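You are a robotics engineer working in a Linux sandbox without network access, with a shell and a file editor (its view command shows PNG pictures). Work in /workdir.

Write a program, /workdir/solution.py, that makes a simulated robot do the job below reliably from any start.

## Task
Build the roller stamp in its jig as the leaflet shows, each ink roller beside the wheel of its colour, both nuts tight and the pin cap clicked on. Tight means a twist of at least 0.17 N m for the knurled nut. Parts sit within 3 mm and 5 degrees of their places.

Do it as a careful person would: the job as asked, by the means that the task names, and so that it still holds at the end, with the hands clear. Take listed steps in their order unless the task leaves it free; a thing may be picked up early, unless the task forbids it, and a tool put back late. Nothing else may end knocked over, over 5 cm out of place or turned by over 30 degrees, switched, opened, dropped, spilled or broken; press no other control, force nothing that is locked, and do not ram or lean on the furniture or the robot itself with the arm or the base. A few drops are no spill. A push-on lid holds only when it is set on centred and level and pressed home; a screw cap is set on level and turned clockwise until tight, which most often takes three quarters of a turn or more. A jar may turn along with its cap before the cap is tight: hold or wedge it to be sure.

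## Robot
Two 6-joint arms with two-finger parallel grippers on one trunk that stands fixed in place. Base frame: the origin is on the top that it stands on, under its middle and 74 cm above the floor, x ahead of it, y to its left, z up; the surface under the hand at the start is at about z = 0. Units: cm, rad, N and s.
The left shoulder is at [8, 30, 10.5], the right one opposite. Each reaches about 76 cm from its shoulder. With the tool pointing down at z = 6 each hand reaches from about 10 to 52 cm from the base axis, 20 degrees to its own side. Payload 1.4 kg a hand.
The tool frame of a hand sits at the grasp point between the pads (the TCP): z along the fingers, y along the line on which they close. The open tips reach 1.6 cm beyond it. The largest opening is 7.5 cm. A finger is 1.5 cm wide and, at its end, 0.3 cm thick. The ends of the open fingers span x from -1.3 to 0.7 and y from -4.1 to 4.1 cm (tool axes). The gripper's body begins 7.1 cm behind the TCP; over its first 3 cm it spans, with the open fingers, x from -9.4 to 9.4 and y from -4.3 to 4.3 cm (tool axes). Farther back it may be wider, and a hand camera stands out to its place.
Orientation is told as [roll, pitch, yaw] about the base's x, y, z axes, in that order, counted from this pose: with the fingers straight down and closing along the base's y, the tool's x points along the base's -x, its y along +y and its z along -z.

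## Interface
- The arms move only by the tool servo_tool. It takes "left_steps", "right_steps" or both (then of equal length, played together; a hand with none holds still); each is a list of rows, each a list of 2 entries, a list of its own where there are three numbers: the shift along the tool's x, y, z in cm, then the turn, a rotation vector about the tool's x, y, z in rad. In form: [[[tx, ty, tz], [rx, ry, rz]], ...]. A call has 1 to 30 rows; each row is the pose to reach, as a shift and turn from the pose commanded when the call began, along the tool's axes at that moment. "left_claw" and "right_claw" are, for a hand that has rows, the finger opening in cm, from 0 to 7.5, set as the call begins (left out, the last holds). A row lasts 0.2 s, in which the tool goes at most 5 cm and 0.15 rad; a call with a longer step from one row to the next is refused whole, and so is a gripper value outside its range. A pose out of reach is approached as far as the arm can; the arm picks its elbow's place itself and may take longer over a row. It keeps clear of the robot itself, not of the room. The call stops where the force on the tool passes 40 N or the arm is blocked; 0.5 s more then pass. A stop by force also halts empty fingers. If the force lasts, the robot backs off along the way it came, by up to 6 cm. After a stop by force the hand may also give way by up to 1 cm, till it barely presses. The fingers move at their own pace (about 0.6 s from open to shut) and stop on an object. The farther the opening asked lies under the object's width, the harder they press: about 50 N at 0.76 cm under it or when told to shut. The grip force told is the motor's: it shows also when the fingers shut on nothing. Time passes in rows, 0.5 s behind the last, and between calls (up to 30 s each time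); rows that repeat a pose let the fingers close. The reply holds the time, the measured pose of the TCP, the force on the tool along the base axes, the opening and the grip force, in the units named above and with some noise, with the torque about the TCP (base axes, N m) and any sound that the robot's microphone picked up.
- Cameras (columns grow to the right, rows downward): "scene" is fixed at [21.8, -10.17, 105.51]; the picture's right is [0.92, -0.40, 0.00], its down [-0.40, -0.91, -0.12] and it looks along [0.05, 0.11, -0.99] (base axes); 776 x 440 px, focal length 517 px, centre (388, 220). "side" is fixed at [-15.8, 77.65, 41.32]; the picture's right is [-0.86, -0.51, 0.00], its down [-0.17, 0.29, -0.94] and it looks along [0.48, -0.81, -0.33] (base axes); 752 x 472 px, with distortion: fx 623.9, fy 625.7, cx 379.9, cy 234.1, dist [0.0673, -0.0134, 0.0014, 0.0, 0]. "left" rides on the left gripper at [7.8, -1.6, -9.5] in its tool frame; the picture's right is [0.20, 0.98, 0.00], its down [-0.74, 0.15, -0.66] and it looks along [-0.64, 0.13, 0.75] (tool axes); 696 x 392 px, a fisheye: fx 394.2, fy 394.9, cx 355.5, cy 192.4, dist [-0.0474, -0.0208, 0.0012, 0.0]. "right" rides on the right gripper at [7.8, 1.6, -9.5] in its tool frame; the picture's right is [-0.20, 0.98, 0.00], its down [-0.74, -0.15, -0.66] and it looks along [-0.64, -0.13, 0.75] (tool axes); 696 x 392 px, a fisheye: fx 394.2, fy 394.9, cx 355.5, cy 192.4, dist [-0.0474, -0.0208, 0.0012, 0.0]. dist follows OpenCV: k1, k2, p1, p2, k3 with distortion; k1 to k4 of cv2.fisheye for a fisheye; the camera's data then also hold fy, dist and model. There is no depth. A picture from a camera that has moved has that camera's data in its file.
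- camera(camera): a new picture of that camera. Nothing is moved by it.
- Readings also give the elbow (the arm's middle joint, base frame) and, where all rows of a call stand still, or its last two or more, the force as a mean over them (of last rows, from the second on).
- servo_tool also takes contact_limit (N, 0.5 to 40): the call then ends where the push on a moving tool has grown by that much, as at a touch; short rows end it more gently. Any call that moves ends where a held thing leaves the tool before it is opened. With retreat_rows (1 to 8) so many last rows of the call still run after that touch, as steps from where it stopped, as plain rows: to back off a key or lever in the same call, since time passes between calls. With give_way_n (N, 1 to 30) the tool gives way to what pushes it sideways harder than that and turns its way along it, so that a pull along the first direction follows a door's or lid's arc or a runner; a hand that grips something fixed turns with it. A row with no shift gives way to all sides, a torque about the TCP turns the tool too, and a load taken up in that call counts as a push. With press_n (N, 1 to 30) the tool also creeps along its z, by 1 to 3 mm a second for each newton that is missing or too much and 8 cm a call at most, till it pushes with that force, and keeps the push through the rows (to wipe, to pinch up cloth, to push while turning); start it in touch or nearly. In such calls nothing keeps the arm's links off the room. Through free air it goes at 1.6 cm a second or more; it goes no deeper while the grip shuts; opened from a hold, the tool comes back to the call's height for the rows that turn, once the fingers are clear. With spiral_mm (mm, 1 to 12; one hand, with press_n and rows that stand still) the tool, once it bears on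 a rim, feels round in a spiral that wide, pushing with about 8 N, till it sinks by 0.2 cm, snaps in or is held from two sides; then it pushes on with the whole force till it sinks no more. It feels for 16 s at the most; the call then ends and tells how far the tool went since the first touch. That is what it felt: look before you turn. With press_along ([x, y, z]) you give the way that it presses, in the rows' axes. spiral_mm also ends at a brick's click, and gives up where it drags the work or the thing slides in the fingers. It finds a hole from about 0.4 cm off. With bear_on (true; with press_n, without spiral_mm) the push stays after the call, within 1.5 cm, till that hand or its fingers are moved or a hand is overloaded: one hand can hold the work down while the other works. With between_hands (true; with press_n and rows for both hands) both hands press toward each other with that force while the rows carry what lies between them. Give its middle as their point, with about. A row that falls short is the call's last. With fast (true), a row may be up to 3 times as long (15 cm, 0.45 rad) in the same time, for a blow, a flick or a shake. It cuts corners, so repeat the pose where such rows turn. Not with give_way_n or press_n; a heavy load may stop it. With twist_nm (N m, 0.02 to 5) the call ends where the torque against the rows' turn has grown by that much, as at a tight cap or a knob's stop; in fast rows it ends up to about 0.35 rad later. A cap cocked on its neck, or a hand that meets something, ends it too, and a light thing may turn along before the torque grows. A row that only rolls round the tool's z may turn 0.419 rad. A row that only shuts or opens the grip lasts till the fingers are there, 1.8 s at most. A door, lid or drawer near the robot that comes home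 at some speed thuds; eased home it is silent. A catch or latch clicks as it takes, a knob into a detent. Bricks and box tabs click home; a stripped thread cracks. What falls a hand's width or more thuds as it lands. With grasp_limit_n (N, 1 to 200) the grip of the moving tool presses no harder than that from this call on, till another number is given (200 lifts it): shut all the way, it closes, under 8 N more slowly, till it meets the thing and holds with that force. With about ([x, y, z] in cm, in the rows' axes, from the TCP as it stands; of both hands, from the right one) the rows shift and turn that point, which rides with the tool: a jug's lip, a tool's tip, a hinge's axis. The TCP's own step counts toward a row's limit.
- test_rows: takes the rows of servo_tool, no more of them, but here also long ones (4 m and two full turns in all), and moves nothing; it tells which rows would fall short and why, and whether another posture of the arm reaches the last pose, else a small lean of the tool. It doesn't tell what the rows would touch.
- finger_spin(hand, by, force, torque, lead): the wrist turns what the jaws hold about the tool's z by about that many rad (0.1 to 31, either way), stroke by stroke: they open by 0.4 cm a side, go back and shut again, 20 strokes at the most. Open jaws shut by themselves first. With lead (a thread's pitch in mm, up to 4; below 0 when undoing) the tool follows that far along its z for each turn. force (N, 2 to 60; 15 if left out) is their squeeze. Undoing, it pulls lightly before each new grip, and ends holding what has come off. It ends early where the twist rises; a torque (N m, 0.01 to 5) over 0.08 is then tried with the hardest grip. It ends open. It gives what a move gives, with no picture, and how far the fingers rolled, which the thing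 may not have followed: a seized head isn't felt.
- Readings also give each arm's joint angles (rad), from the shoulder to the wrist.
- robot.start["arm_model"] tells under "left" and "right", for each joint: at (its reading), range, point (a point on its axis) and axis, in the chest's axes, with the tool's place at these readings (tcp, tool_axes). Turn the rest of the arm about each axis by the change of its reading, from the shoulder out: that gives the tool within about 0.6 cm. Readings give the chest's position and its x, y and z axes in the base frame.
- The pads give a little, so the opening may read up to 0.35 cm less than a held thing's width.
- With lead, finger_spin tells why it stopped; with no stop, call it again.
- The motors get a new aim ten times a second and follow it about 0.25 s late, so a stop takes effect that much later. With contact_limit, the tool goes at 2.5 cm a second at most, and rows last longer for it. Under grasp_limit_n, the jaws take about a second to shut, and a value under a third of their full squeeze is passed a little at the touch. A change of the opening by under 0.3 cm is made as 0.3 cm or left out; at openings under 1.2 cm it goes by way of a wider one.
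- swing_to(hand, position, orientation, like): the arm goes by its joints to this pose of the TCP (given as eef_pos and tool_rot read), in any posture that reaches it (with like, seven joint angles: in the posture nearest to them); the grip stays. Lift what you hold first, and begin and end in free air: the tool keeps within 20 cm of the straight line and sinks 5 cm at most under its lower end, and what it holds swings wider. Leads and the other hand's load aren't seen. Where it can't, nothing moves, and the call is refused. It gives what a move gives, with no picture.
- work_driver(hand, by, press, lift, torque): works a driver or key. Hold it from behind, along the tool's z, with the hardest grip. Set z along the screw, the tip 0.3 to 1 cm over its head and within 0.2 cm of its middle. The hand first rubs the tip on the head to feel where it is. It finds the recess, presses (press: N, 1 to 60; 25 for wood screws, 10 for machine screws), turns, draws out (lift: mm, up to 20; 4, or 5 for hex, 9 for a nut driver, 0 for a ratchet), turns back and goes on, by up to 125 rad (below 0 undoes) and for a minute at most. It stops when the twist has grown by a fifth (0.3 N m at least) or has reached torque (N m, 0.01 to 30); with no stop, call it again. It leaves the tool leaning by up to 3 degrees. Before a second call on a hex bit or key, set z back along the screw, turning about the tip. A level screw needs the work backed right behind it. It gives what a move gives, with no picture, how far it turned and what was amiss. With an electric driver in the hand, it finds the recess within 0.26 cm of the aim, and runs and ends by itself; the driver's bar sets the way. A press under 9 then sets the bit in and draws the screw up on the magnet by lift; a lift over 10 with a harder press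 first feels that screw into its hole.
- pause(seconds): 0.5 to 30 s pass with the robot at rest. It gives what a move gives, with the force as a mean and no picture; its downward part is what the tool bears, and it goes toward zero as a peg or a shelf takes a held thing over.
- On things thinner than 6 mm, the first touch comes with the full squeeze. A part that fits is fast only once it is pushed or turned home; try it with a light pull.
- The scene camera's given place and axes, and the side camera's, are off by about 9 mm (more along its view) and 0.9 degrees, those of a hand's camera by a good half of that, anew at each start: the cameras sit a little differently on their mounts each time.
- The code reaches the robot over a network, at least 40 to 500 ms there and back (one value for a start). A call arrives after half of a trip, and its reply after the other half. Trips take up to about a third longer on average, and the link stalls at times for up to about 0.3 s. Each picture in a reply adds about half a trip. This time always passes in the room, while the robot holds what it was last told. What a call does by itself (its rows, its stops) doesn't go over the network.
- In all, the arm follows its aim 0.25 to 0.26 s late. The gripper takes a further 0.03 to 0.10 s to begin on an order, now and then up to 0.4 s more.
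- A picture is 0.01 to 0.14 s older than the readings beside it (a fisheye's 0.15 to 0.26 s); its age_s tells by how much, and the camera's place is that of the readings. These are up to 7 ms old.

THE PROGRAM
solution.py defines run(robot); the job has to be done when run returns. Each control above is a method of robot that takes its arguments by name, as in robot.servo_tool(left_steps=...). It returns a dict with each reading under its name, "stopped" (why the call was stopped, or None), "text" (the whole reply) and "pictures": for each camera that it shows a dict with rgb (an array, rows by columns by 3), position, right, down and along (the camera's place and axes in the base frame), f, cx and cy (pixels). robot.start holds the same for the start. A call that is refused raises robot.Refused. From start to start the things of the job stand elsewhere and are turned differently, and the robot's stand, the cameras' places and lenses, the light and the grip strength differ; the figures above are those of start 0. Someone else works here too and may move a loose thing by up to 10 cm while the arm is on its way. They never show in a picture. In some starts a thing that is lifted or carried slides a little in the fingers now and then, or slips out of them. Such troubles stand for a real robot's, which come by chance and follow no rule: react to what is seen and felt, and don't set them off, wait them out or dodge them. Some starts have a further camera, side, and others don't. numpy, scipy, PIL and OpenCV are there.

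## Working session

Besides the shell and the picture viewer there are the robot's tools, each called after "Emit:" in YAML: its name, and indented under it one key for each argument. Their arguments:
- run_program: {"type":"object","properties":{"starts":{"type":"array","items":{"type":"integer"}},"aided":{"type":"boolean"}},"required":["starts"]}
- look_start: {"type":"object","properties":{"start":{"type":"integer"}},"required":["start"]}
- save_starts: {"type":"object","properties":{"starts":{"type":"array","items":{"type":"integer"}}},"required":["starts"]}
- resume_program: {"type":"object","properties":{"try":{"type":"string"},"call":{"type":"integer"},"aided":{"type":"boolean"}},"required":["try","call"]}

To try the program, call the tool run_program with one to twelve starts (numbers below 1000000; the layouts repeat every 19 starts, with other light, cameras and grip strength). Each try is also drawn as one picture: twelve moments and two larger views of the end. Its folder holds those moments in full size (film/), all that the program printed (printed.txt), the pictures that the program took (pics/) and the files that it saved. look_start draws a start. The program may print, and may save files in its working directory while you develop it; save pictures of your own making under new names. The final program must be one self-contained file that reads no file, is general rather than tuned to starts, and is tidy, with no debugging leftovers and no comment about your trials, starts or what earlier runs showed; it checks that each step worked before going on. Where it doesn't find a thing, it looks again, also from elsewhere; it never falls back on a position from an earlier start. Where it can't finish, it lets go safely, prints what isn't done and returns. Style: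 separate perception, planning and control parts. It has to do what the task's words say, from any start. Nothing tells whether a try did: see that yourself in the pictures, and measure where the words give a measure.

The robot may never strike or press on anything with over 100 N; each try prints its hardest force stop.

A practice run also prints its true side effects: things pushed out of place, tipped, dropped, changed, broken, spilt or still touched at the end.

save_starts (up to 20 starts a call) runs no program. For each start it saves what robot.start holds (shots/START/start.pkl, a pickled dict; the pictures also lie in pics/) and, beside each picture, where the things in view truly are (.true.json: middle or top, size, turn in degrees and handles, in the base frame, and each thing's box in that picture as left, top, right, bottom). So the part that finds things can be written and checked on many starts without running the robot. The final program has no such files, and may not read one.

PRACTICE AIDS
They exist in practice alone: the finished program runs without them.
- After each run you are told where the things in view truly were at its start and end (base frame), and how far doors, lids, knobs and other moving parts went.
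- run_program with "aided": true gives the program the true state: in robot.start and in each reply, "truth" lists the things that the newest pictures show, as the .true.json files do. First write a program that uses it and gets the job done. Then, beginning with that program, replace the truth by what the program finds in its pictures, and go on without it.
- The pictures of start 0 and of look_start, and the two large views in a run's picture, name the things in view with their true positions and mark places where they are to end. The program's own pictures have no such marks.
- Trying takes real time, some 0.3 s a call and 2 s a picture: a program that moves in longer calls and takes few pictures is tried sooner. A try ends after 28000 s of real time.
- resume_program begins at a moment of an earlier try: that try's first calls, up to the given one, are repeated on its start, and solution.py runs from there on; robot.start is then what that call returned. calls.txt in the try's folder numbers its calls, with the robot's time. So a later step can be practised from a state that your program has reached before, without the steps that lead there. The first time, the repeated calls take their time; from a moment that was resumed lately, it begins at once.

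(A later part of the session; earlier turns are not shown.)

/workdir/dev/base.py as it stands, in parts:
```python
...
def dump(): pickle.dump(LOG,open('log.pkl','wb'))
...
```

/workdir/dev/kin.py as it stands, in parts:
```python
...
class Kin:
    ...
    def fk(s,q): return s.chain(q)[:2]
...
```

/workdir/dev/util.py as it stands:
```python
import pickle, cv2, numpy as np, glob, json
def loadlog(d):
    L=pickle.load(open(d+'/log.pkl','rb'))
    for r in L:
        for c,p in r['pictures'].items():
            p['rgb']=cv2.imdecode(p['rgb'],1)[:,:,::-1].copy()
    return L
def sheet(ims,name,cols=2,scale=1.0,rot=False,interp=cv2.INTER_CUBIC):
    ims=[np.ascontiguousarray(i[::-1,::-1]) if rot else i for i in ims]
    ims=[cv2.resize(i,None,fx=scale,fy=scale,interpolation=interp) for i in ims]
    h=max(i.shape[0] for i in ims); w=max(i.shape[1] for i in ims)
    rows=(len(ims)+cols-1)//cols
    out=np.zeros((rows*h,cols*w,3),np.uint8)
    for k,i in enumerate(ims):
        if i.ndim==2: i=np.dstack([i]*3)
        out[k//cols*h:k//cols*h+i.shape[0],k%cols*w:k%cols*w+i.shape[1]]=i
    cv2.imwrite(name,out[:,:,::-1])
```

```bash
mkdir -p /workdir/src && cd /workdir && cat > src/10_geometry.py <<'E'
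# ======================================================================================
# Geometry: poses are 4 x 4 matrices, lengths are in cm
# ======================================================================================

UP = np.array([0.0, 0.0, 1.0])
TOOL_DOWN = np.diag([-1.0, 1.0, -1.0])


def rot(vector):
    return Rotation.from_rotvec(vector).as_matrix()


def rot_log(matrix):
    return Rotation.from_matrix(matrix).as_rotvec()


def pose(position=(0, 0, 0), axes=None):
    out = np.eye(4)
    out[:3, 3] = position
    if axes is not None:
        out[:3, :3] = axes
    return out


def flat_pose(x, y, yaw=0.0, z=0.0):
    return pose((x, y, z), rot([0, 0, yaw]))


def small_pose(step):
    """The pose for a shift (first three numbers) and a rotation vector (last three)."""
    return pose(step[:3], rot(step[3:6]))


def pose_step(origin, target):
    """The shift and turn, in the axes of `origin`, that lead to `target`."""
    relative = inverse(origin) @ target
    return np.r_[relative[:3, 3], rot_log(relative[:3, :3])]


def inverse(frame):
    return pose(-frame[:3, :3].T @ frame[:3, 3], frame[:3, :3].T)


def apply(frame, points):
    return np.asarray(points, float) @ frame[:3, :3].T + frame[:3, 3]


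def shifted(frame, shift):
    return pose(frame[:3, 3] + shift, frame[:3, :3])


def unit(vectors):
    return vectors / (np.linalg.norm(vectors, axis=-1, keepdims=True) + 1e-12)


def heading(frame):
    return np.arctan2(frame[1, 0], frame[0, 0])


def wrap(angle):
    return (angle + np.pi) % (2 * np.pi) - np.pi


def jacobian(function, x, step=1e-4):
    base = function(x)
    return np.stack([(function(x + step * e) - base) / step for e in np.eye(len(x))], -1)


class Kinematics:
    """Closed-form kinematics of one arm, for single poses or stacks of them."""

    JOINTS = [0, 1, 3, 4, 5, 6]
    SQUARE = np.array([0, 0, np.pi / 2, np.pi / 2, np.pi / 2, 0])

    def __init__(self, start, side):
        model = start["arm_model"][side]
        self.limits = np.array(model["range"])[self.JOINTS]
        points = np.array(model["point"] + [model["tcp"]])[self.JOINTS + [7]]
        points = points + np.round(start["chest position"], 1)
        axes = unit(np.array(model["axis"])[self.JOINTS])
        for j, turn in enumerate(self.SQUARE - np.array(model["at"])[self.JOINTS]):
            spin = rot(axes[j] * turn)
            points[j + 1:] = (points[j + 1:] - points[j]) @ spin.T + points[j]
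            axes[j + 1:] = axes[j + 1:] @ spin.T
        self.hand = np.sign(axes[0, 2])
        self.base = np.r_[points[0, :2], 0.0]
        wrist = np.array([points[5, 0], points[5, 1], points[4, 2]])
        self.links = np.diff([self.base, *points[1:4], wrist], axis=0) * [1, 0, 1]
        self.tool = TOOL_DOWN @ (points[6] - wrist) * [1, 0, 1]

    def chain(self, q):
        """The tool's pose, and the points of shoulder, elbow, wrist pitch and wrist centre."""
        q = np.asarray(q, float) - self.SQUARE
        swing = self.hand * q[..., 0]
        pitch = np.cumsum(q[..., :4] * [0, 1, 1, 1], axis=-1)
        out = np.cumsum(np.cos(pitch) * self.links[:, 0] + np.sin(pitch) * self.links[:, 2], -1)
        high = np.cumsum(np.cos(pitch) * self.links[:, 2] - np.sin(pitch) * self.links[:, 0], -1)
        points = self.base + np.stack([out * np.cos(swing)[..., None], out * np.sin(swing)[..., None], high], -1)
        angles = np.stack([pitch[..., 3], -self.hand * q[..., 4], -self.hand * q[..., 5]], -1)
        axes = rot(swing[..., None] * UP) @ Rotation.from_euler("YXZ", angles).as_matrix() @ TOOL_DOWN
        frame = np.zeros(q.shape[:-1] + (4, 4))
        frame[..., :3, :3] = axes
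        frame[..., :3, 3] = points[..., 3, :] + axes @ self.tool
        frame[..., 3, 3] = 1
        return frame, points

    def forward(self, q):
        return self.chain(q)[0]

    def solve(self, frame):
        """Joint angles for a pose, and their least room to a limit (negative: out of reach)."""
        axes = frame[..., :3, :3]
        wrist = frame[..., :3, 3] - axes @ self.tool - self.base
        swing = np.arctan2(wrist[..., 1], wrist[..., 0])
        local = rot(-swing[..., None] * UP) @ axes @ TOOL_DOWN
        pitch, roll, spin = np.moveaxis(Rotation.from_matrix(local).as_euler("YXZ"), -1, 0)
        shoulder, upper, fore, drop = self.links
        out = np.hypot(wrist[..., 0], wrist[..., 1]) - shoulder[0] - np.sin(pitch) * drop[2]
        high = wrist[..., 2] - shoulder[2] - np.cos(pitch) * drop[2]
        a, b, span = np.linalg.norm(upper), np.linalg.norm(fore), np.hypot(out, high)
        stretch = (span ** 2 - a ** 2 - b ** 2) / (2 * a * b)
        bend = np.arccos(np.clip(stretch, -1, 1))
        lean = np.arctan2(out, high) - np.arctan2(b * np.sin(bend), a + b * np.cos(bend))
        q2 = lean - np.arctan2(upper[0], upper[2])
        q3 = lean + bend - np.arctan2(fore[0], fore[2]) - q2
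        q = np.stack([self.hand * swing, q2, q3, pitch - q2 - q3, -self.hand * roll, -self.hand * spin], -1)
        q = q + self.SQUARE
        room = np.minimum(q - self.limits[:, 0], self.limits[:, 1] - q).min(-1)
        return q, np.minimum(room, 3 * (0.95 - stretch))


class Camera:
    """A camera's lens (pinhole, radial or fisheye) and its pose as the robot tells it."""

    def __init__(self, picture):
        axes = np.column_stack([picture["right"], picture["down"], picture["along"]])
        self.told = pose(picture["position"], rot(rot_log(axes)))
        self.focal = np.array([picture["f"], picture.get("fy", picture["f"])])
        self.centre = np.array([picture["cx"], picture["cy"]])
        self.fisheye = picture.get("model") == "fisheye"
        dist = np.asarray(picture.get("dist", np.zeros(4)), float)
        self.terms = np.r_[dist[:4][::-1] if self.fisheye else dist[:2][::-1], 1.0]
        self.size = np.array(picture["rgb"].shape[1::-1])

    def project(self, points):
        """Pixels of points that are given in the camera's own axes."""
        off = np.hypot(points[..., 0], points[..., 1]) + 1e-9
        angle = np.minimum(np.arctan2(off, points[..., 2]), 1.25)
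        radius = angle if self.fisheye else np.tan(np.minimum(angle, 1.0))
        radius = radius * np.polyval(self.terms, radius ** 2)
        return points[..., :2] * (radius / off)[..., None] * self.focal + self.centre

    def rays(self, pixels):
        """Unit rays through pixels, in the camera's own axes."""
        plane = (np.asarray(pixels, float) - self.centre) / self.focal
        seen = np.hypot(plane[..., 0], plane[..., 1]) + 1e-9
        radius = seen
        for _ in range(8):
            radius = np.minimum(seen / np.polyval(self.terms, radius ** 2), 1.3)
        angle = radius if self.fisheye else np.arctan(radius)
        return np.concatenate([plane * (np.sin(angle) / seen)[..., None], np.cos(angle)[..., None]], -1)

    def shows(self, pixels, border=0.0):
        return np.all((pixels >= border) & (pixels <= self.size - 1 - border), axis=-1)


E
cat > src/00_header.py <<'E'
"""Builds the roller stamp in its jig."""

from collections import namedtuple
from itertools import product

import cv2
import numpy as np
from scipy import ndimage
from scipy.spatial import ConvexHull
from scipy.spatial.transform import Rotation

E
cat > dev/load.py <<'E'
import glob,sys
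sys.path.insert(0,'/workdir/dev')
from util import *
for _f in sorted(glob.glob('/workdir/src/*.py')): exec(compile(open(_f).read(),_f,'exec'))
np.set_printoptions(precision=3,suppress=True,linewidth=200)
def truth(n):
    seen={}
    for f in glob.glob(f'/workdir/shots/{n%19}/pics/*.true.json'):
        for t in json.load(open(f))['things']: seen[(t['name'],tuple(t['centre']))]=t
    return list(seen.values())
def shot(n): return pickle.load(open(f'/workdir/shots/{n}/start.pkl','rb'))
E
cat > /tmp/t.py <<'E'
exec(open('/workdir/dev/load.py').read())
import kin
for n in (15,18):
  s=shot(n)
  for side in ('left','right'):
    K=Kinematics(s,side); K0=kin.Kin(s,side); print(K.base,K.links.ravel(),K.tool,K.hand)
    q=K.SQUARE+np.random.uniform(-.6,.6,(5,6)); T=K.forward(q); q2,room=K.solve(T)
    print(np.abs(q2-q).max(),room,max(np.abs(K0.fk(a)[0]-b[:3,3]).max() for a,b in zip(q,T)),max(np.abs(K0.fk(a)[1]-b[:3,:3]).max() for a,b in zip(q,T)), K.solve(T[0]))
for c,p in s['pictures'].items():
    C=Camera(p); u=np.array([[0,0],[600,300.],[300,200]]); print(c,np.abs(C.project(C.rays(u))-u).max())
E
python3 /tmp/t.py
```

```text
[ 6. 30.  0.] [ 2.    -0.    10.5   -0.004  0.    26.408 24.503  0.     5.999 -0.002  0.    -7.398] [ 4.395  0.    16.637] -1.0
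0.00017236819015442606 [-0.099  0.373  0.456  0.454 -0.21 ] 0.006309994973769051 0.00020603911403551008 (array([ 0.511, -0.17 ,  1.56 ,  1.635,  1.389,  0.095]), np.float64(-0.09876661667966391))
[  6. -30.   0.] [ 2.     0.    10.5   -0.005  0.    26.404 24.5    0.     5.997  0.006 -0.    -7.396] [ 4.404  0.    16.627] 1.0
0.0004936552211689538 [-0.374 -0.392  0.542  0.307  0.123] 0.0013899485987067806 0.00016602372524332498 (array([-0.32 , -0.477,  1.053,  1.909,  1.036, -0.021]), np.float64(-0.3735232814285263))
[ 6. 30.  0.] [ 1.999 -0.    10.5   -0.001  0.    26.403 24.498 -0.     6.001 -0.     0.    -7.404] [ 4.4    0.    16.623] -1.0
1.563042878305332e-05 [-0.395  0.4   -0.137 -0.301 -0.465] 0.007090491819234046 0.0001005480288847338 (array([-0.312, -0.358,  1.077,  1.931,  1.529, -0.558]), np.float64(-0.39538703514351536))
[  6. -30.   0.] [ 2.     0.    10.5   -0.001 -0.    26.399 24.506  0.     6.001 -0.005 -0.    -7.399] [ 4.401 -0.    16.624] 1.0
0.00017848696461386648 [-0.36  -0.386 -0.632 -0.168 -0.309] 0.0015022852338475445 0.0001530321887570213 (array([ 0.531,  0.545,  2.084,  1.896,  1.131, -0.403]), np.float64(-0.35965185049056925))
scene 5.684341886080802e-14
right 0.0005039536101207887
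left 0.0005039536101207887
side 7.3868022809620015e-09
```

```bash
cd /workdir && cat > src/15_solids.py <<'E'
class Solid:
    """A convex body of one material: it hides things, shows an outline and can be bumped into."""

    def __init__(self, corners, material="any", traced=True):
        hull = ConvexHull(corners)
        self.corners, self.material, self.traced = hull.points, material, traced
        self.planes, face = np.unique(np.round(hull.equations, 6) + 0.0, axis=0, return_inverse=True)
        face = face.ravel()
        pairs = [(*np.delete(simplex, k), face[i], face[j])
                 for i, (simplex, beside) in enumerate(zip(hull.simplices, hull.neighbors))
                 for k, j in enumerate(beside) if face[i] < face[j]]
        self.edges = np.array(pairs)

    def moved(self, frame, traced=None):
        other = copy(self)
        other.corners = apply(frame, self.corners)
        normals = self.planes[:, :3] @ frame[:3, :3].T
        other.planes = np.column_stack([normals, self.planes[:, 3] - normals @ frame[:3, 3]])
        other.traced = self.traced if traced is None else traced
        return other

    def distance(self, points):
        """How far points lie outside, at least (negative inside)."""
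        return (points @ self.planes[:, :3].T + self.planes[:, 3]).max(-1)

    def depth(self, rays):
        """How far unit rays from the origin go until they meet the body (inf: they miss it)."""
        out = np.full(len(rays), np.inf)
        middle = self.corners.mean(0)
        size = np.linalg.norm(self.corners - middle, axis=1).max()
        close = middle @ middle - (rays @ middle) ** 2 < size ** 2
        slope = rays[close] @ self.planes[:, :3].T
        reach = -self.planes[:, 3] / np.where(np.abs(slope) < 1e-9, 1e-9, slope)
        enter = np.where(slope < 0, reach, 0.0).max(-1)
        leave = np.where(slope >= 0, reach, np.inf).min(-1)
        out[close] = np.where((enter < leave) & (enter > 0), enter, np.inf)
        return out

    def outline(self, spacing):
        """Points on the outline as the origin sees it, `spacing` rad apart, and outward normals."""
        facing = self.planes[:, 3] > 0
        edges = self.edges[facing[self.edges[:, 2]] != facing[self.edges[:, 3]]]
        a, b = self.corners[edges[:, 0]], self.corners[edges[:, 1]]
        ends = np.r_[0.0, np.cumsum(np.linalg.norm(unit(a) - unit(b), axis=1))]
        marks = np.arange(spacing / 2, ends[-1], spacing)
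        k = np.searchsorted(ends, marks) - 1
        share = (marks - ends[k]) / (ends[k + 1] - ends[k])
        normals = unit(np.cross(a, b))[k]
        return a[k] + (b - a)[k] * share[:, None], -normals * np.sign(normals @ self.corners.mean(0))[:, None]


def box(xs, ys, zs, material="any", traced=True):
    return Solid(np.array(list(product(xs, ys, zs)), float), material, traced)


def drum(radius, zs, material="any", ys=(0.0,), x=0.0, traced=True, sides=32):
    """An upright cylinder; with several radii a barrel, with two ys a bar with round ends."""
    angles = np.linspace(0, 2 * np.pi, sides, endpoint=False)
    radii = np.broadcast_to(radius, len(zs)) * (1 + (np.pi / sides) ** 2 / 3)
    return Solid(np.array([(x + r * np.cos(a), y + r * np.sin(a), z)
                           for r, z in zip(radii, zs) for y in ys for a in angles]), material, traced)


def moved(solids, frame, traced=None):
    return [solid.moved(frame, traced) for solid in solids]


E
sed -i 's/^from itertools import product/from copy import copy\nfrom itertools import product/' src/00_header.py
cat > /tmp/t.py <<'E'
exec(open('/workdir/dev/load.py').read())
L=loadlog('runs/006_start15'); P=[(list(r['pictures'].values())[0]['rgb']) for r in L if r['tag']=='pic']
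ims=[]
for i in (0,2,5,6,8,11):
    im=np.ascontiguousarray(P[i][90:392,130:650]); im=(255*(im/255.)**0.55).astype(np.uint8); im=cv2.resize(im,None,fx=1.8,fy=1.8,interpolation=cv2.INTER_CUBIC)
    ims.append(im)
sheet(ims,'/tmp/a.png',2)
im=[cv2.resize((255*(P[i][::-1,::-1][0:230,250:470]/255.)**0.55).astype(np.uint8),None,fx=4,fy=4,interpolation=cv2.INTER_CUBIC) for i in (14,16)]
sheet(im,'/tmp/b.png',2)
E
python3 /tmp/t.py
```

```text
(no output)
```

View /tmp/a.png

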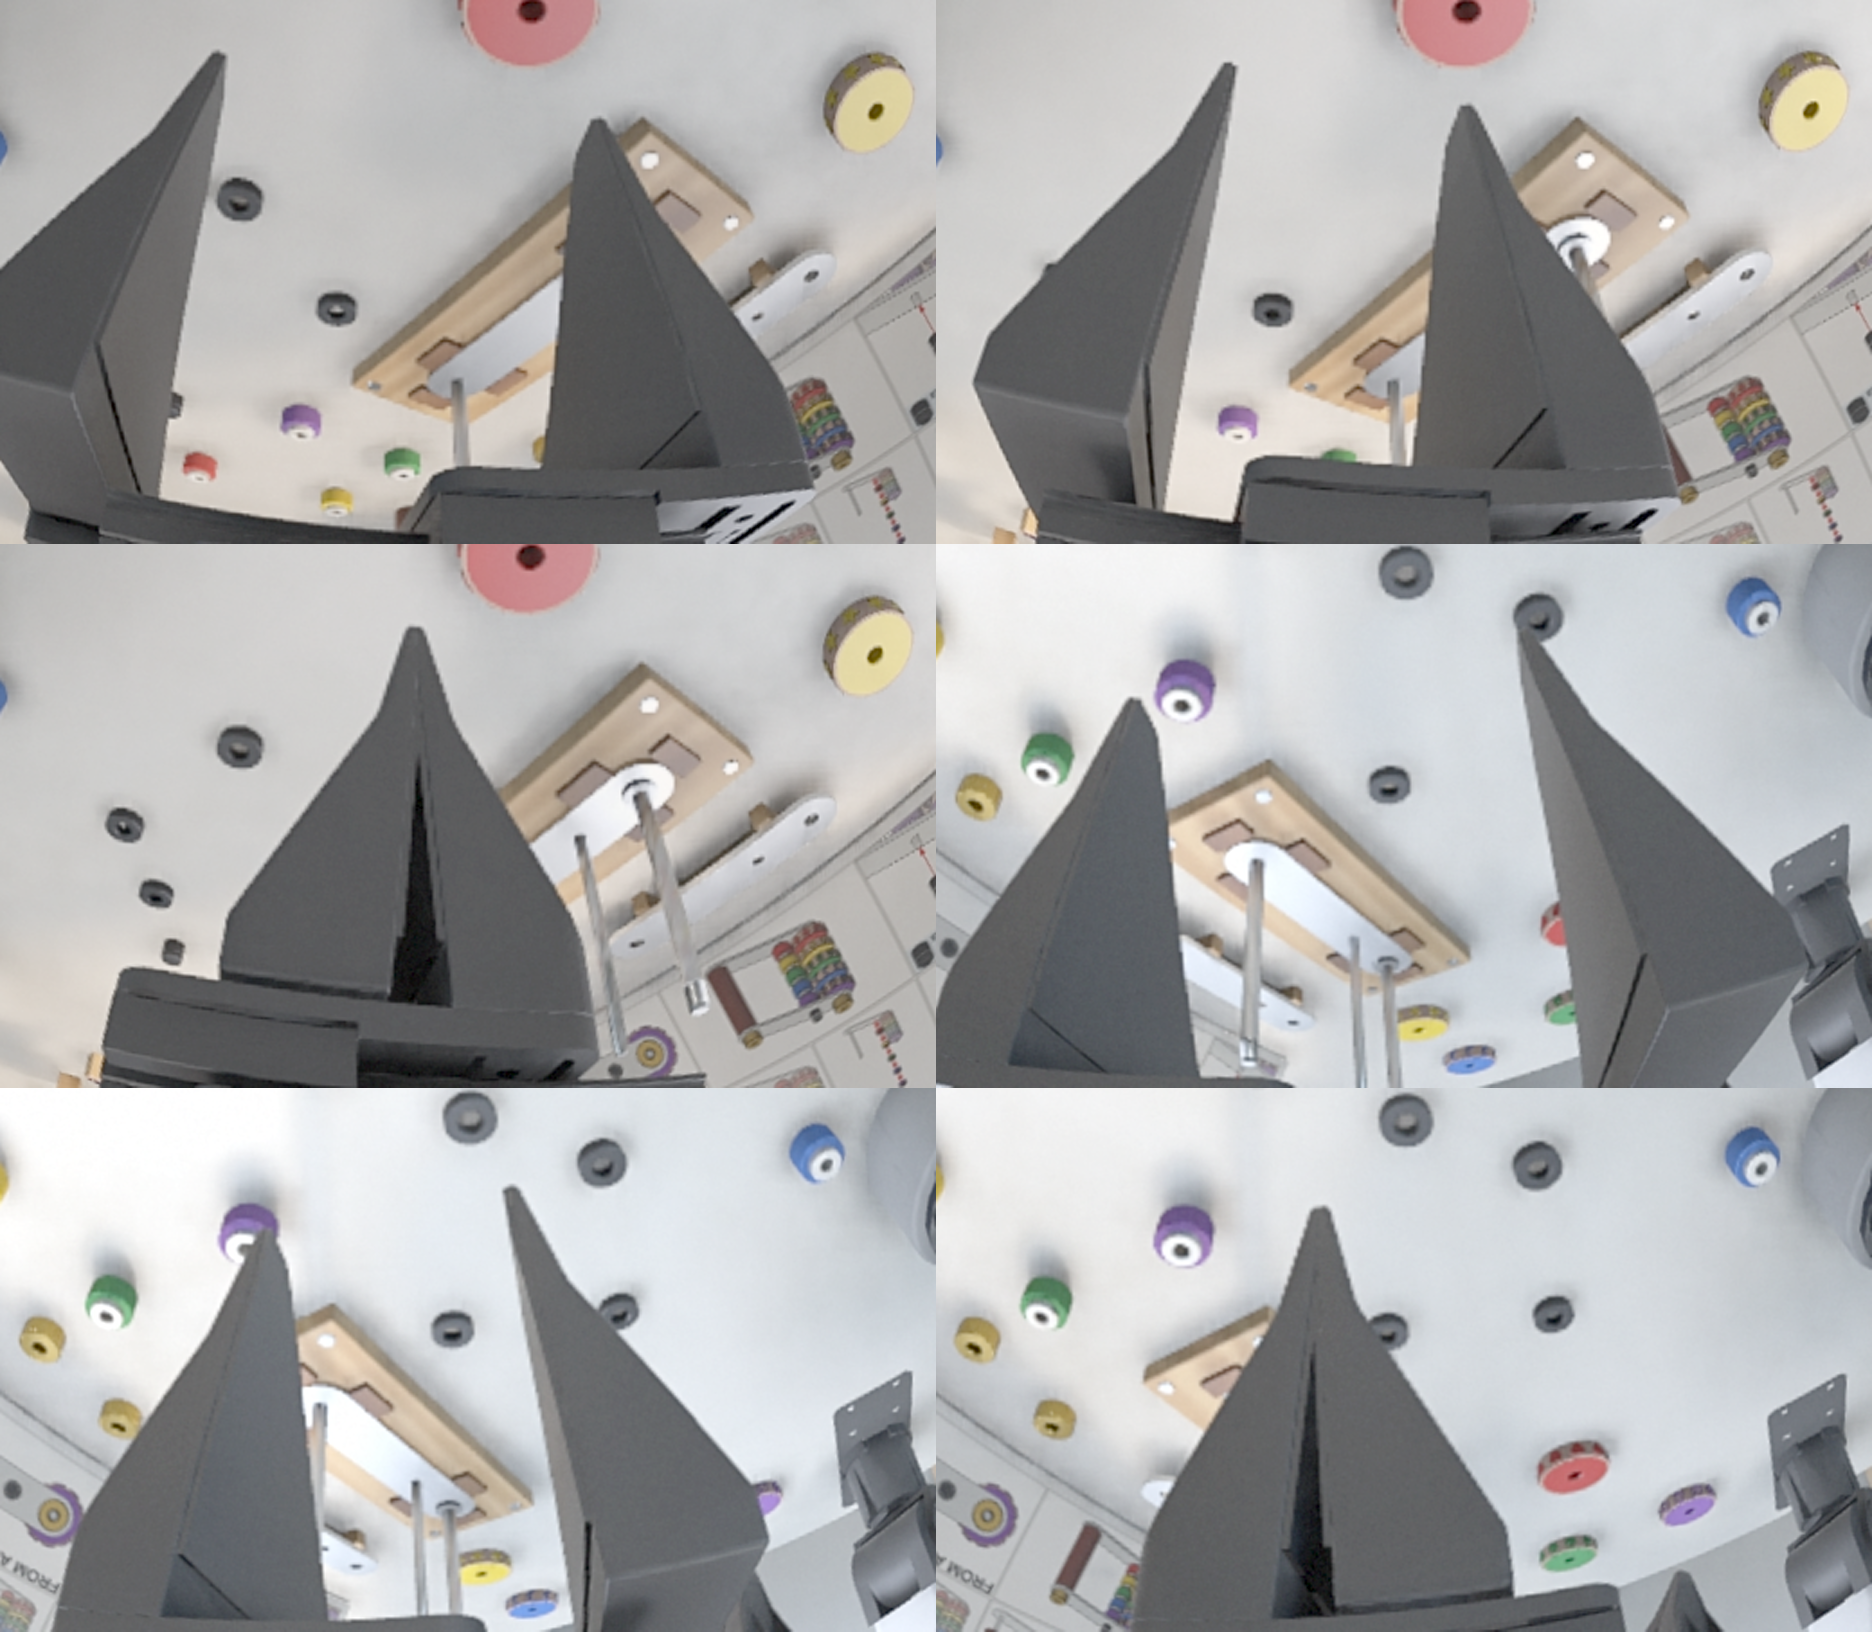

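```bash
cd /workdir && cat > src/30_edges.py <<'E'
# ======================================================================================
# Perception: pictures, and fitting the outlines of known shapes to them
# ======================================================================================

class View:
    """A picture with its camera's best known pose; `tones` are brightness and two colour axes."""

    def __init__(self, picture):
        self.camera = Camera(picture)
        self.pose = self.camera.told
        self.rgb = picture["rgb"].astype(np.float32)
        logs = np.log(self.rgb + 12.0)
        tones = np.dstack([logs.mean(-1), logs[..., 0] - logs[..., 1], logs[..., 1] - logs[..., 2]])
        sample = tones[::4, ::4].reshape(-1, 3)
        sample = sample[sample[:, 0] > np.percentile(sample[:, 0], 45)]
        self.tones = tones - np.median(sample, axis=0)

    def pixels(self, points):
        return self.camera.project(apply(inverse(self.pose), points))

    def ground(self, pixels, height):
        """Where the rays through pixels come down to a height."""
        rays = self.camera.rays(pixels) @ self.pose[:3, :3].T
        reach = (height - self.pose[2, 3]) / np.minimum(rays[..., 2], -1e-3)
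        return self.pose[:3, 3] + rays * reach[..., None]


def sample(image, pixels):
    """The image at a grid (rows by columns by 2) of pixels."""
    pixels = pixels.astype(np.float32)
    return cv2.remap(image, pixels[..., 0], pixels[..., 1], cv2.INTER_CUBIC, borderMode=cv2.BORDER_REPLICATE)


def nearest_solid(solids, rays):
    """For each ray, the index of the first solid that it meets (-1: none) and the distance."""
    depths = np.array([solid.depth(rays) for solid in solids])
    return np.where(np.isfinite(depths.min(0)), depths.argmin(0), -1), depths.min(0)


Edges = namedtuple("Edges", "points pixels normals contrast owner")


def contrast_filter(inside, outside):
    """Weights on the tones that give 1 for the step between two materials; zeros if it is unsure."""
    (tone_in, spread_in), (tone_out, spread_out) = MATERIALS[inside], MATERIALS[outside]
    step = np.subtract(tone_out, tone_in)
    weights = step / np.array([spread_in ** 2 + spread_out ** 2, 0.015, 0.015])
    return weights / (weights @ step) if weights @ step > 2.0 else np.zeros(3)


def visible_edges(camera, solids, spacing, room=2.0):
    """The outline points of the traced solids (in the camera's axes) that show against something else."""
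    outlines = [(k, *solid.outline(spacing / camera.focal[0])) for k, solid in enumerate(solids) if solid.traced]
    owner = np.concatenate([np.full(len(points), k) for k, points, _ in outlines])
    points, outward = (np.concatenate([outline[i] for outline in outlines]) for i in (1, 2))
    pixels = camera.project(points)
    keep = camera.shows(pixels, 3.0) & (points[:, 2] > 0.5)
    owner, points, outward, pixels = owner[keep], points[keep], outward[keep], pixels[keep]
    along = unit(camera.project(points + 0.01 * np.cross(unit(points), outward)) - pixels)
    normals = along[:, ::-1] * [1, -1]
    normals *= np.sign(np.sum(normals * (camera.project(points + 0.01 * outward) - pixels), 1))[:, None]
    probes = pixels + normals * np.array([-room, -0.4, 0.4, room])[:, None, None]
    hit, depth = (a.reshape(4, -1) for a in nearest_solid(solids, camera.rays(probes.reshape(-1, 2))))
    seen = np.array([solid.material for solid in solids] + ["table"])[hit]
    keep = (hit[1] == owner) & (seen[0] == seen[1]) & (seen[2] == seen[3]) & (seen[1] != seen[2])
    keep &= (depth[2] > np.linalg.norm(points, axis=1) - 0.25) & (seen[2] != "any")
    pairs = list(zip(seen[1][keep], seen[2][keep]))
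    filters = {pair: contrast_filter(*pair) for pair in set(pairs)}
    contrast = np.array([filters[pair] for pair in pairs]).reshape(-1, 3)
    return Edges(points[keep], pixels[keep], normals[keep], contrast, owner[keep])


def find_edges(view, edges, reach):
    """How far along its normal each edge is seen (px), and whether it is seen at all."""
    offsets = np.arange(-np.ceil(reach) - 3, np.ceil(reach) + 3.1, 0.5)
    grid = edges.pixels[:, None] + edges.normals[:, None] * offsets[:, None]
    beside = edges.normals[:, None, ::-1] * [1, -1]
    tones = sum(sample(view.tones, grid + k * beside) for k in (-1, 0, 1)) / 3
    colours = sum(sample(view.rgb, grid + k * beside) for k in (-1, 0, 1)) / 3
    slope = 6 * ndimage.gaussian_filter1d(tones, 1.6, axis=1, order=1)
    strength = np.where(edges.contrast.any(1)[:, None], np.einsum("nsc,nc->ns", slope, edges.contrast),
                        np.linalg.norm(slope, axis=2) / 0.4)
    peaks = (strength >= np.roll(strength, 1, 1)) & (strength >= np.roll(strength, -1, 1)) & (np.abs(offsets) <= reach)
    score = np.where(peaks, np.minimum(strength, 1.2) * np.exp(-0.5 * (offsets / reach) ** 2), 0.0)
    best, rows = np.clip(score.argmax(1), 5, len(offsets) - 6), np.arange(len(score))[:, None]
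    window = best[:, None] + np.arange(-4, 5)
    profile = colours[rows, window]
    across = profile[:, -3:].mean(1) - profile[:, :3].mean(1)
    rise = np.maximum(np.einsum("nsc,nc->ns", np.diff(profile, axis=1), across), 0.0) ** 2 + 1e-6
    found = np.sum(rise * (offsets[window][:, :-1] + 0.25), 1) / rise.sum(1)
    return found, (score.max(1) > 0.2) & view.camera.shows(edges.pixels + edges.normals * found[:, None], 2.0)


Fit = namedtuple("Fit", "x information support count")


def fit_outline(view, solids, placing, spread, reaches, fixed=(), spacing=2.5):
    """Finds the x for which `solids`, put into the camera's axes by placing(x), match the picture.

    x is expected at zero with the covariance `spread`; `fixed` solids are in the camera's axes
    already. `support` is the share of the `count` expected outline points that were matched.
    """
    prior = np.linalg.inv(spread)
    x = np.zeros(len(prior))
    for reach in reaches:
        edges = visible_edges(view.camera, moved(solids, placing(x)) + list(fixed), spacing)
        if len(edges.points) < 8:
            return Fit(x, 0 * prior, 0.0, 0)
        points = apply(inverse(placing(x)), edges.points)
        found, seen = find_edges(view, edges, reach)

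        def misses(at):
            return np.sum((view.camera.project(apply(placing(at), points)) - edges.pixels) * edges.normals, 1) - found

        slope = jacobian(misses, x)
        for scale in np.geomspace(reach, max(0.35, reach / 5), 5):
            miss = misses(x)
            weights = seen / (1 + (miss / scale) ** 2) ** 2 / EDGE_NOISE ** 2
            information = slope.T @ (slope * weights[:, None])
            x = x - np.linalg.solve(information + prior, slope.T @ (weights * miss) + prior @ x)
    return Fit(x, information, float(np.mean(seen & (np.abs(misses(x)) < 0.9))), len(points))


E
cat > src/20_things.py <<'E'
# ======================================================================================
# What the things look like
# ======================================================================================

# Brightness, red over green and green over blue (logarithms, against the table top), and how
# much the brightness varies.
MATERIALS = {
    "table": ((0.0, 0.0, 0.0), 0.2),
    "wood": ((-0.3, 0.25, 0.32), 0.15),
    "stop": ((-0.75, 0.3, 0.17), 0.15),
    "steel": ((-0.1, -0.03, -0.06), 0.6),
    "finger": ((-1.1, 0.0, 0.0), 0.25),
    "black": ((-1.1, 0.0, 0.0), 0.25),
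    "bore": ((-1.6, 0.0, 0.0), 0.3),
    "hub": ((0.15, 0.0, 0.0), 0.2),
    "tread": ((-0.4, 0.15, 0.15), 0.25),
    "brass": ((-0.4, 0.2, 0.8), 0.5),
    "brown": ((-0.8, 0.5, 0.15), 0.25),
    "red": ((-0.6, 0.9, 0.0), 0.25),
    "yellow": ((-0.3, 0.12, 0.85), 0.25),
    "green": ((-0.7, -0.6, 0.5), 0.25),
    "blue": ((-0.6, -0.4, -0.6), 0.25),
    "purple": ((-0.6, 0.35, -0.6), 0.25),
}
EDGE_NOISE = 1.0

E
cat > dev/viz.py <<'E'
def overlay(view,solids,scale=2,spacing=2.5,crop=None,reach=2.5):
    e=visible_edges(view.camera,solids,spacing); im=cv2.resize(view.rgb.astype(np.uint8),None,fx=scale,fy=scale,interpolation=cv2.INTER_CUBIC)
    if len(e.points):
        f,seen=find_edges(view,e,reach)
        for p,a,s in zip(e.pixels,f,seen):
            c=(0,255,0) if s and abs(a)<0.9 else (255,160,0) if s else (255,0,0)
            u=np.round((p+0.5)*scale-0.5).astype(int); im[u[1]:u[1]+1+(scale>3),u[0]:u[0]+1+(scale>3)]=c
    if crop is not None:
        c,h=crop; x0=int(np.clip(c[0]-h,0,view.rgb.shape[1]-2*h)); y0=int(np.clip(c[1]-h,0,view.rgb.shape[0]-2*h)); im=im[int(y0*scale):int((y0+2*h)*scale),int(x0*scale):int((x0+2*h)*scale)]
    return im
E
cat > dev/geo_jig.py <<'E'
exec(open('/workdir/dev/load.py').read()); exec(open('/workdir/dev/viz.py').read())
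names='bx by bz sx sy sr sz k0 k1 ky0 ky1 e0 e1 ex kz pz pw ph'.split()
g0=np.array([3.95,10.4,1.2,3.0,9.5,0.35,1.26,1.65,2.8,3.8,6.2,7.9,9.1,1.2,1.5,1.6,1.6,6.2])
def jig(g):
    bx,by,bz,sx,sy,sr,sz,k0,k1,ky0,ky1,e0,e1,ex,kz,pz,pw,ph=g
    S=[box((-bx,bx),(-by,by),(0,bz),'wood'),drum(pw,(bz,pz),'steel',(-ph,ph))]
    for a,b in product((-1,1),(-1,1)):
        S+=[drum(sr,(bz,sz),'steel',(b*sy,),a*sx,sides=16),box((a*k0,a*k1),(b*ky0,b*ky1),(bz,kz),'stop')]
    for b in (-1,1): S+=[box((-ex,ex),(b*e0,b*e1),(bz,kz),'stop')]
    return S+[drum(r+0.1,(pz,12.4),'any',(y,),traced=False,sides=12) for r,y in ((.4,6.2),(.3,2.6),(.4,-6.2))]
V=[]
for run,gx in (('runs/005_start4',([-0.006,0.015,0.003],[-0.09,0,-0.02],0.997)),('runs/005_start15',([-0.004,0.01,0.007],[-0.245,0.04,0],1.0))):
    L=loadlog(run); S=pickle.load(open(run+'/sfm.pkl','rb'))
    Rg=rot(gx[0]); c=np.array([30,15,1]); pos=(S['posw']-c)@Rg.T*gx[2]+c+gx[1]; Rs=Rg@S['Rw']; vs=[]
    for k,i in enumerate(S['idx']):
        v=View(L[i]['pictures']['left']); v.pose=flat_pose(-34,-3)@pose(pos[k],Rs[k]); vs.append(v)
    m=cv2.dilate((cv2.GaussianBlur(np.percentile([v.rgb.mean(-1) for v in vs],60,axis=0),(0,0),1)<85).astype(np.uint8),np.ones((9,9)))
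    for v in vs: v.mask=m
    V.append(vs)
def P(v,s):
    T=small_pose(s)@v.pose; T[:3,3]*=1+s[6]; return inverse(T)
x=np.r_[g0,np.zeros(14)]; n=len(g0)
for reach in (8,5,3,2,2):
    rows=[];res=[];W=[];own=[]
    S0=jig(x[:n]); Sd=[jig(x[:n]+0.01*e) for e in np.eye(n)]
    for r,vs in enumerate(V):
        s=x[n+7*r:n+7*r+7]
        for v in vs:
            T=P(v,s); e=visible_edges(v.camera,moved(S0,T),3.0); f,seen=find_edges(v,e,reach)
            u=np.round(e.pixels).astype(int); seen&=v.mask[u[:,1],u[:,0]]==0
            pts=apply(inverse(T),e.points); J=np.zeros((len(pts),len(x)))
            ms=lambda T,p:np.sum((v.camera.project(apply(T,p))-e.pixels)*e.normals,1)
            J[:,n+7*r:n+7*r+7]=jacobian(lambda a:ms(P(v,a),pts),s)
            for o in set(e.owner):
                k=e.owner==o; c0=S0[o].corners; E=S0[o].edges; a=c0[E[:,0]]; b=c0[E[:,1]]
                t=np.clip(np.einsum('nej,ej->ne',pts[k][:,None]-a,b-a)/((b-a)**2).sum(1),0,1); d=np.linalg.norm(a+t[...,None]*(b-a)-pts[k][:,None],axis=2); j=d.argmin(1); t=t[np.arange(len(j)),j][:,None]
                for gi in range(n):
                    dc=Sd[gi][o].corners-c0
                    if not dc.any(): continue
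                    p2=pts.copy(); p2[k]+=dc[E[j,0]]*(1-t)+dc[E[j,1]]*t; J[k,gi]=ms(T,p2)[k]/0.01
            rows.append(J[seen]);res.append(f[seen]);own.append(e.owner[seen])
    J=np.vstack(rows); f=np.concatenate(res); own=np.concatenate(own); d=np.zeros(len(x))
    pr=np.r_[np.full(n,1.),np.tile([1,1,1,10,10,10,10],2)]; pr[n-1]=1e4
    for sc in np.geomspace(reach,max(.35,reach/5),8):
        w=1/(1+((f-J@d)/sc)**2)**2; d=np.linalg.solve(J.T@(J*w[:,None])+np.diag(pr**2),J.T@(w*f)-pr**2*(x-np.r_[g0,np.zeros(14)]))
    x=x+d; r=f-J@d; print(reach,len(f),np.median(np.abs(r)),np.mean(np.abs(r)<0.9))
print(dict(zip(names,x[:n].round(3).tolist()))); print(x[n:].reshape(2,7))
for o in sorted(set(own)): print(o,S0[o].material,(own==o).sum(),np.median(r[own==o]).round(2),np.median(np.abs(r[own==o])).round(2))
poses=[[inverse(P(v,x[n+7*r:n+7*r+7])) for v in vs] for r,vs in enumerate(V)]
pickle.dump(poses,open('/workdir/dev/sfm_poses.pkl','wb'))
sheet([overlay(V[r][k],moved(jig(x[:n]),inverse(poses[r][k])),3,crop=(V[r][k].camera.project(apply(inverse(poses[r][k]),[0,0,3])),130)) for r,k in ((0,2),(0,4),(1,2),(1,6))],'/tmp/a.png',2)
E
time python3 dev/geo_jig.py
```

```text
8 29649 0.2886346909851558 0.8940942358932847
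5 29266 0.27277254785957705 0.9062051527369644
3 29262 0.26172355837158245 0.9103957350830428
2 29259 0.24834626268628263 0.906387778119553
2 29427 0.24595597085192045 0.9061066367621572
{'bx': 3.926, 'by': 10.376, 'bz': 1.164, 'sx': 2.989, 'sy': 9.534, 'sr': 0.324, 'sz': 1.273, 'k0': 1.613, 'k1': 2.767, 'ky0': 3.787, 'ky1': 6.139, 'e0': 7.774, 'e1': 9.022, 'ex': 1.174, 'kz': 1.544, 'pz': 1.634, 'pw': 1.561, 'ph': 6.2}
[[ 0.15  -0.001 -0.002  0.002 -0.022 -0.001 -0.006]
 [ 0.099 -0.12  -0.054  0.002 -0.019 -0.01  -0.008]]
0 wood 13184 -0.02 0.22
1 steel 5787 -0.16 0.38
2 steel 349 -0.06 0.32
3 stop 1558 -0.04 0.23
4 steel 646 -0.0 0.33
5 stop 2005 0.03 0.22
6 steel 328 -0.08 0.26
7 stop 849 -0.04 0.24
8 steel 647 0.03 0.31
9 stop 1120 -0.03 0.2
10 stop 874 -0.03 0.23
11 stop 2080 0.02 0.25
real	0m11.549s
user	0m11.090s
sys	0m1.033s
```

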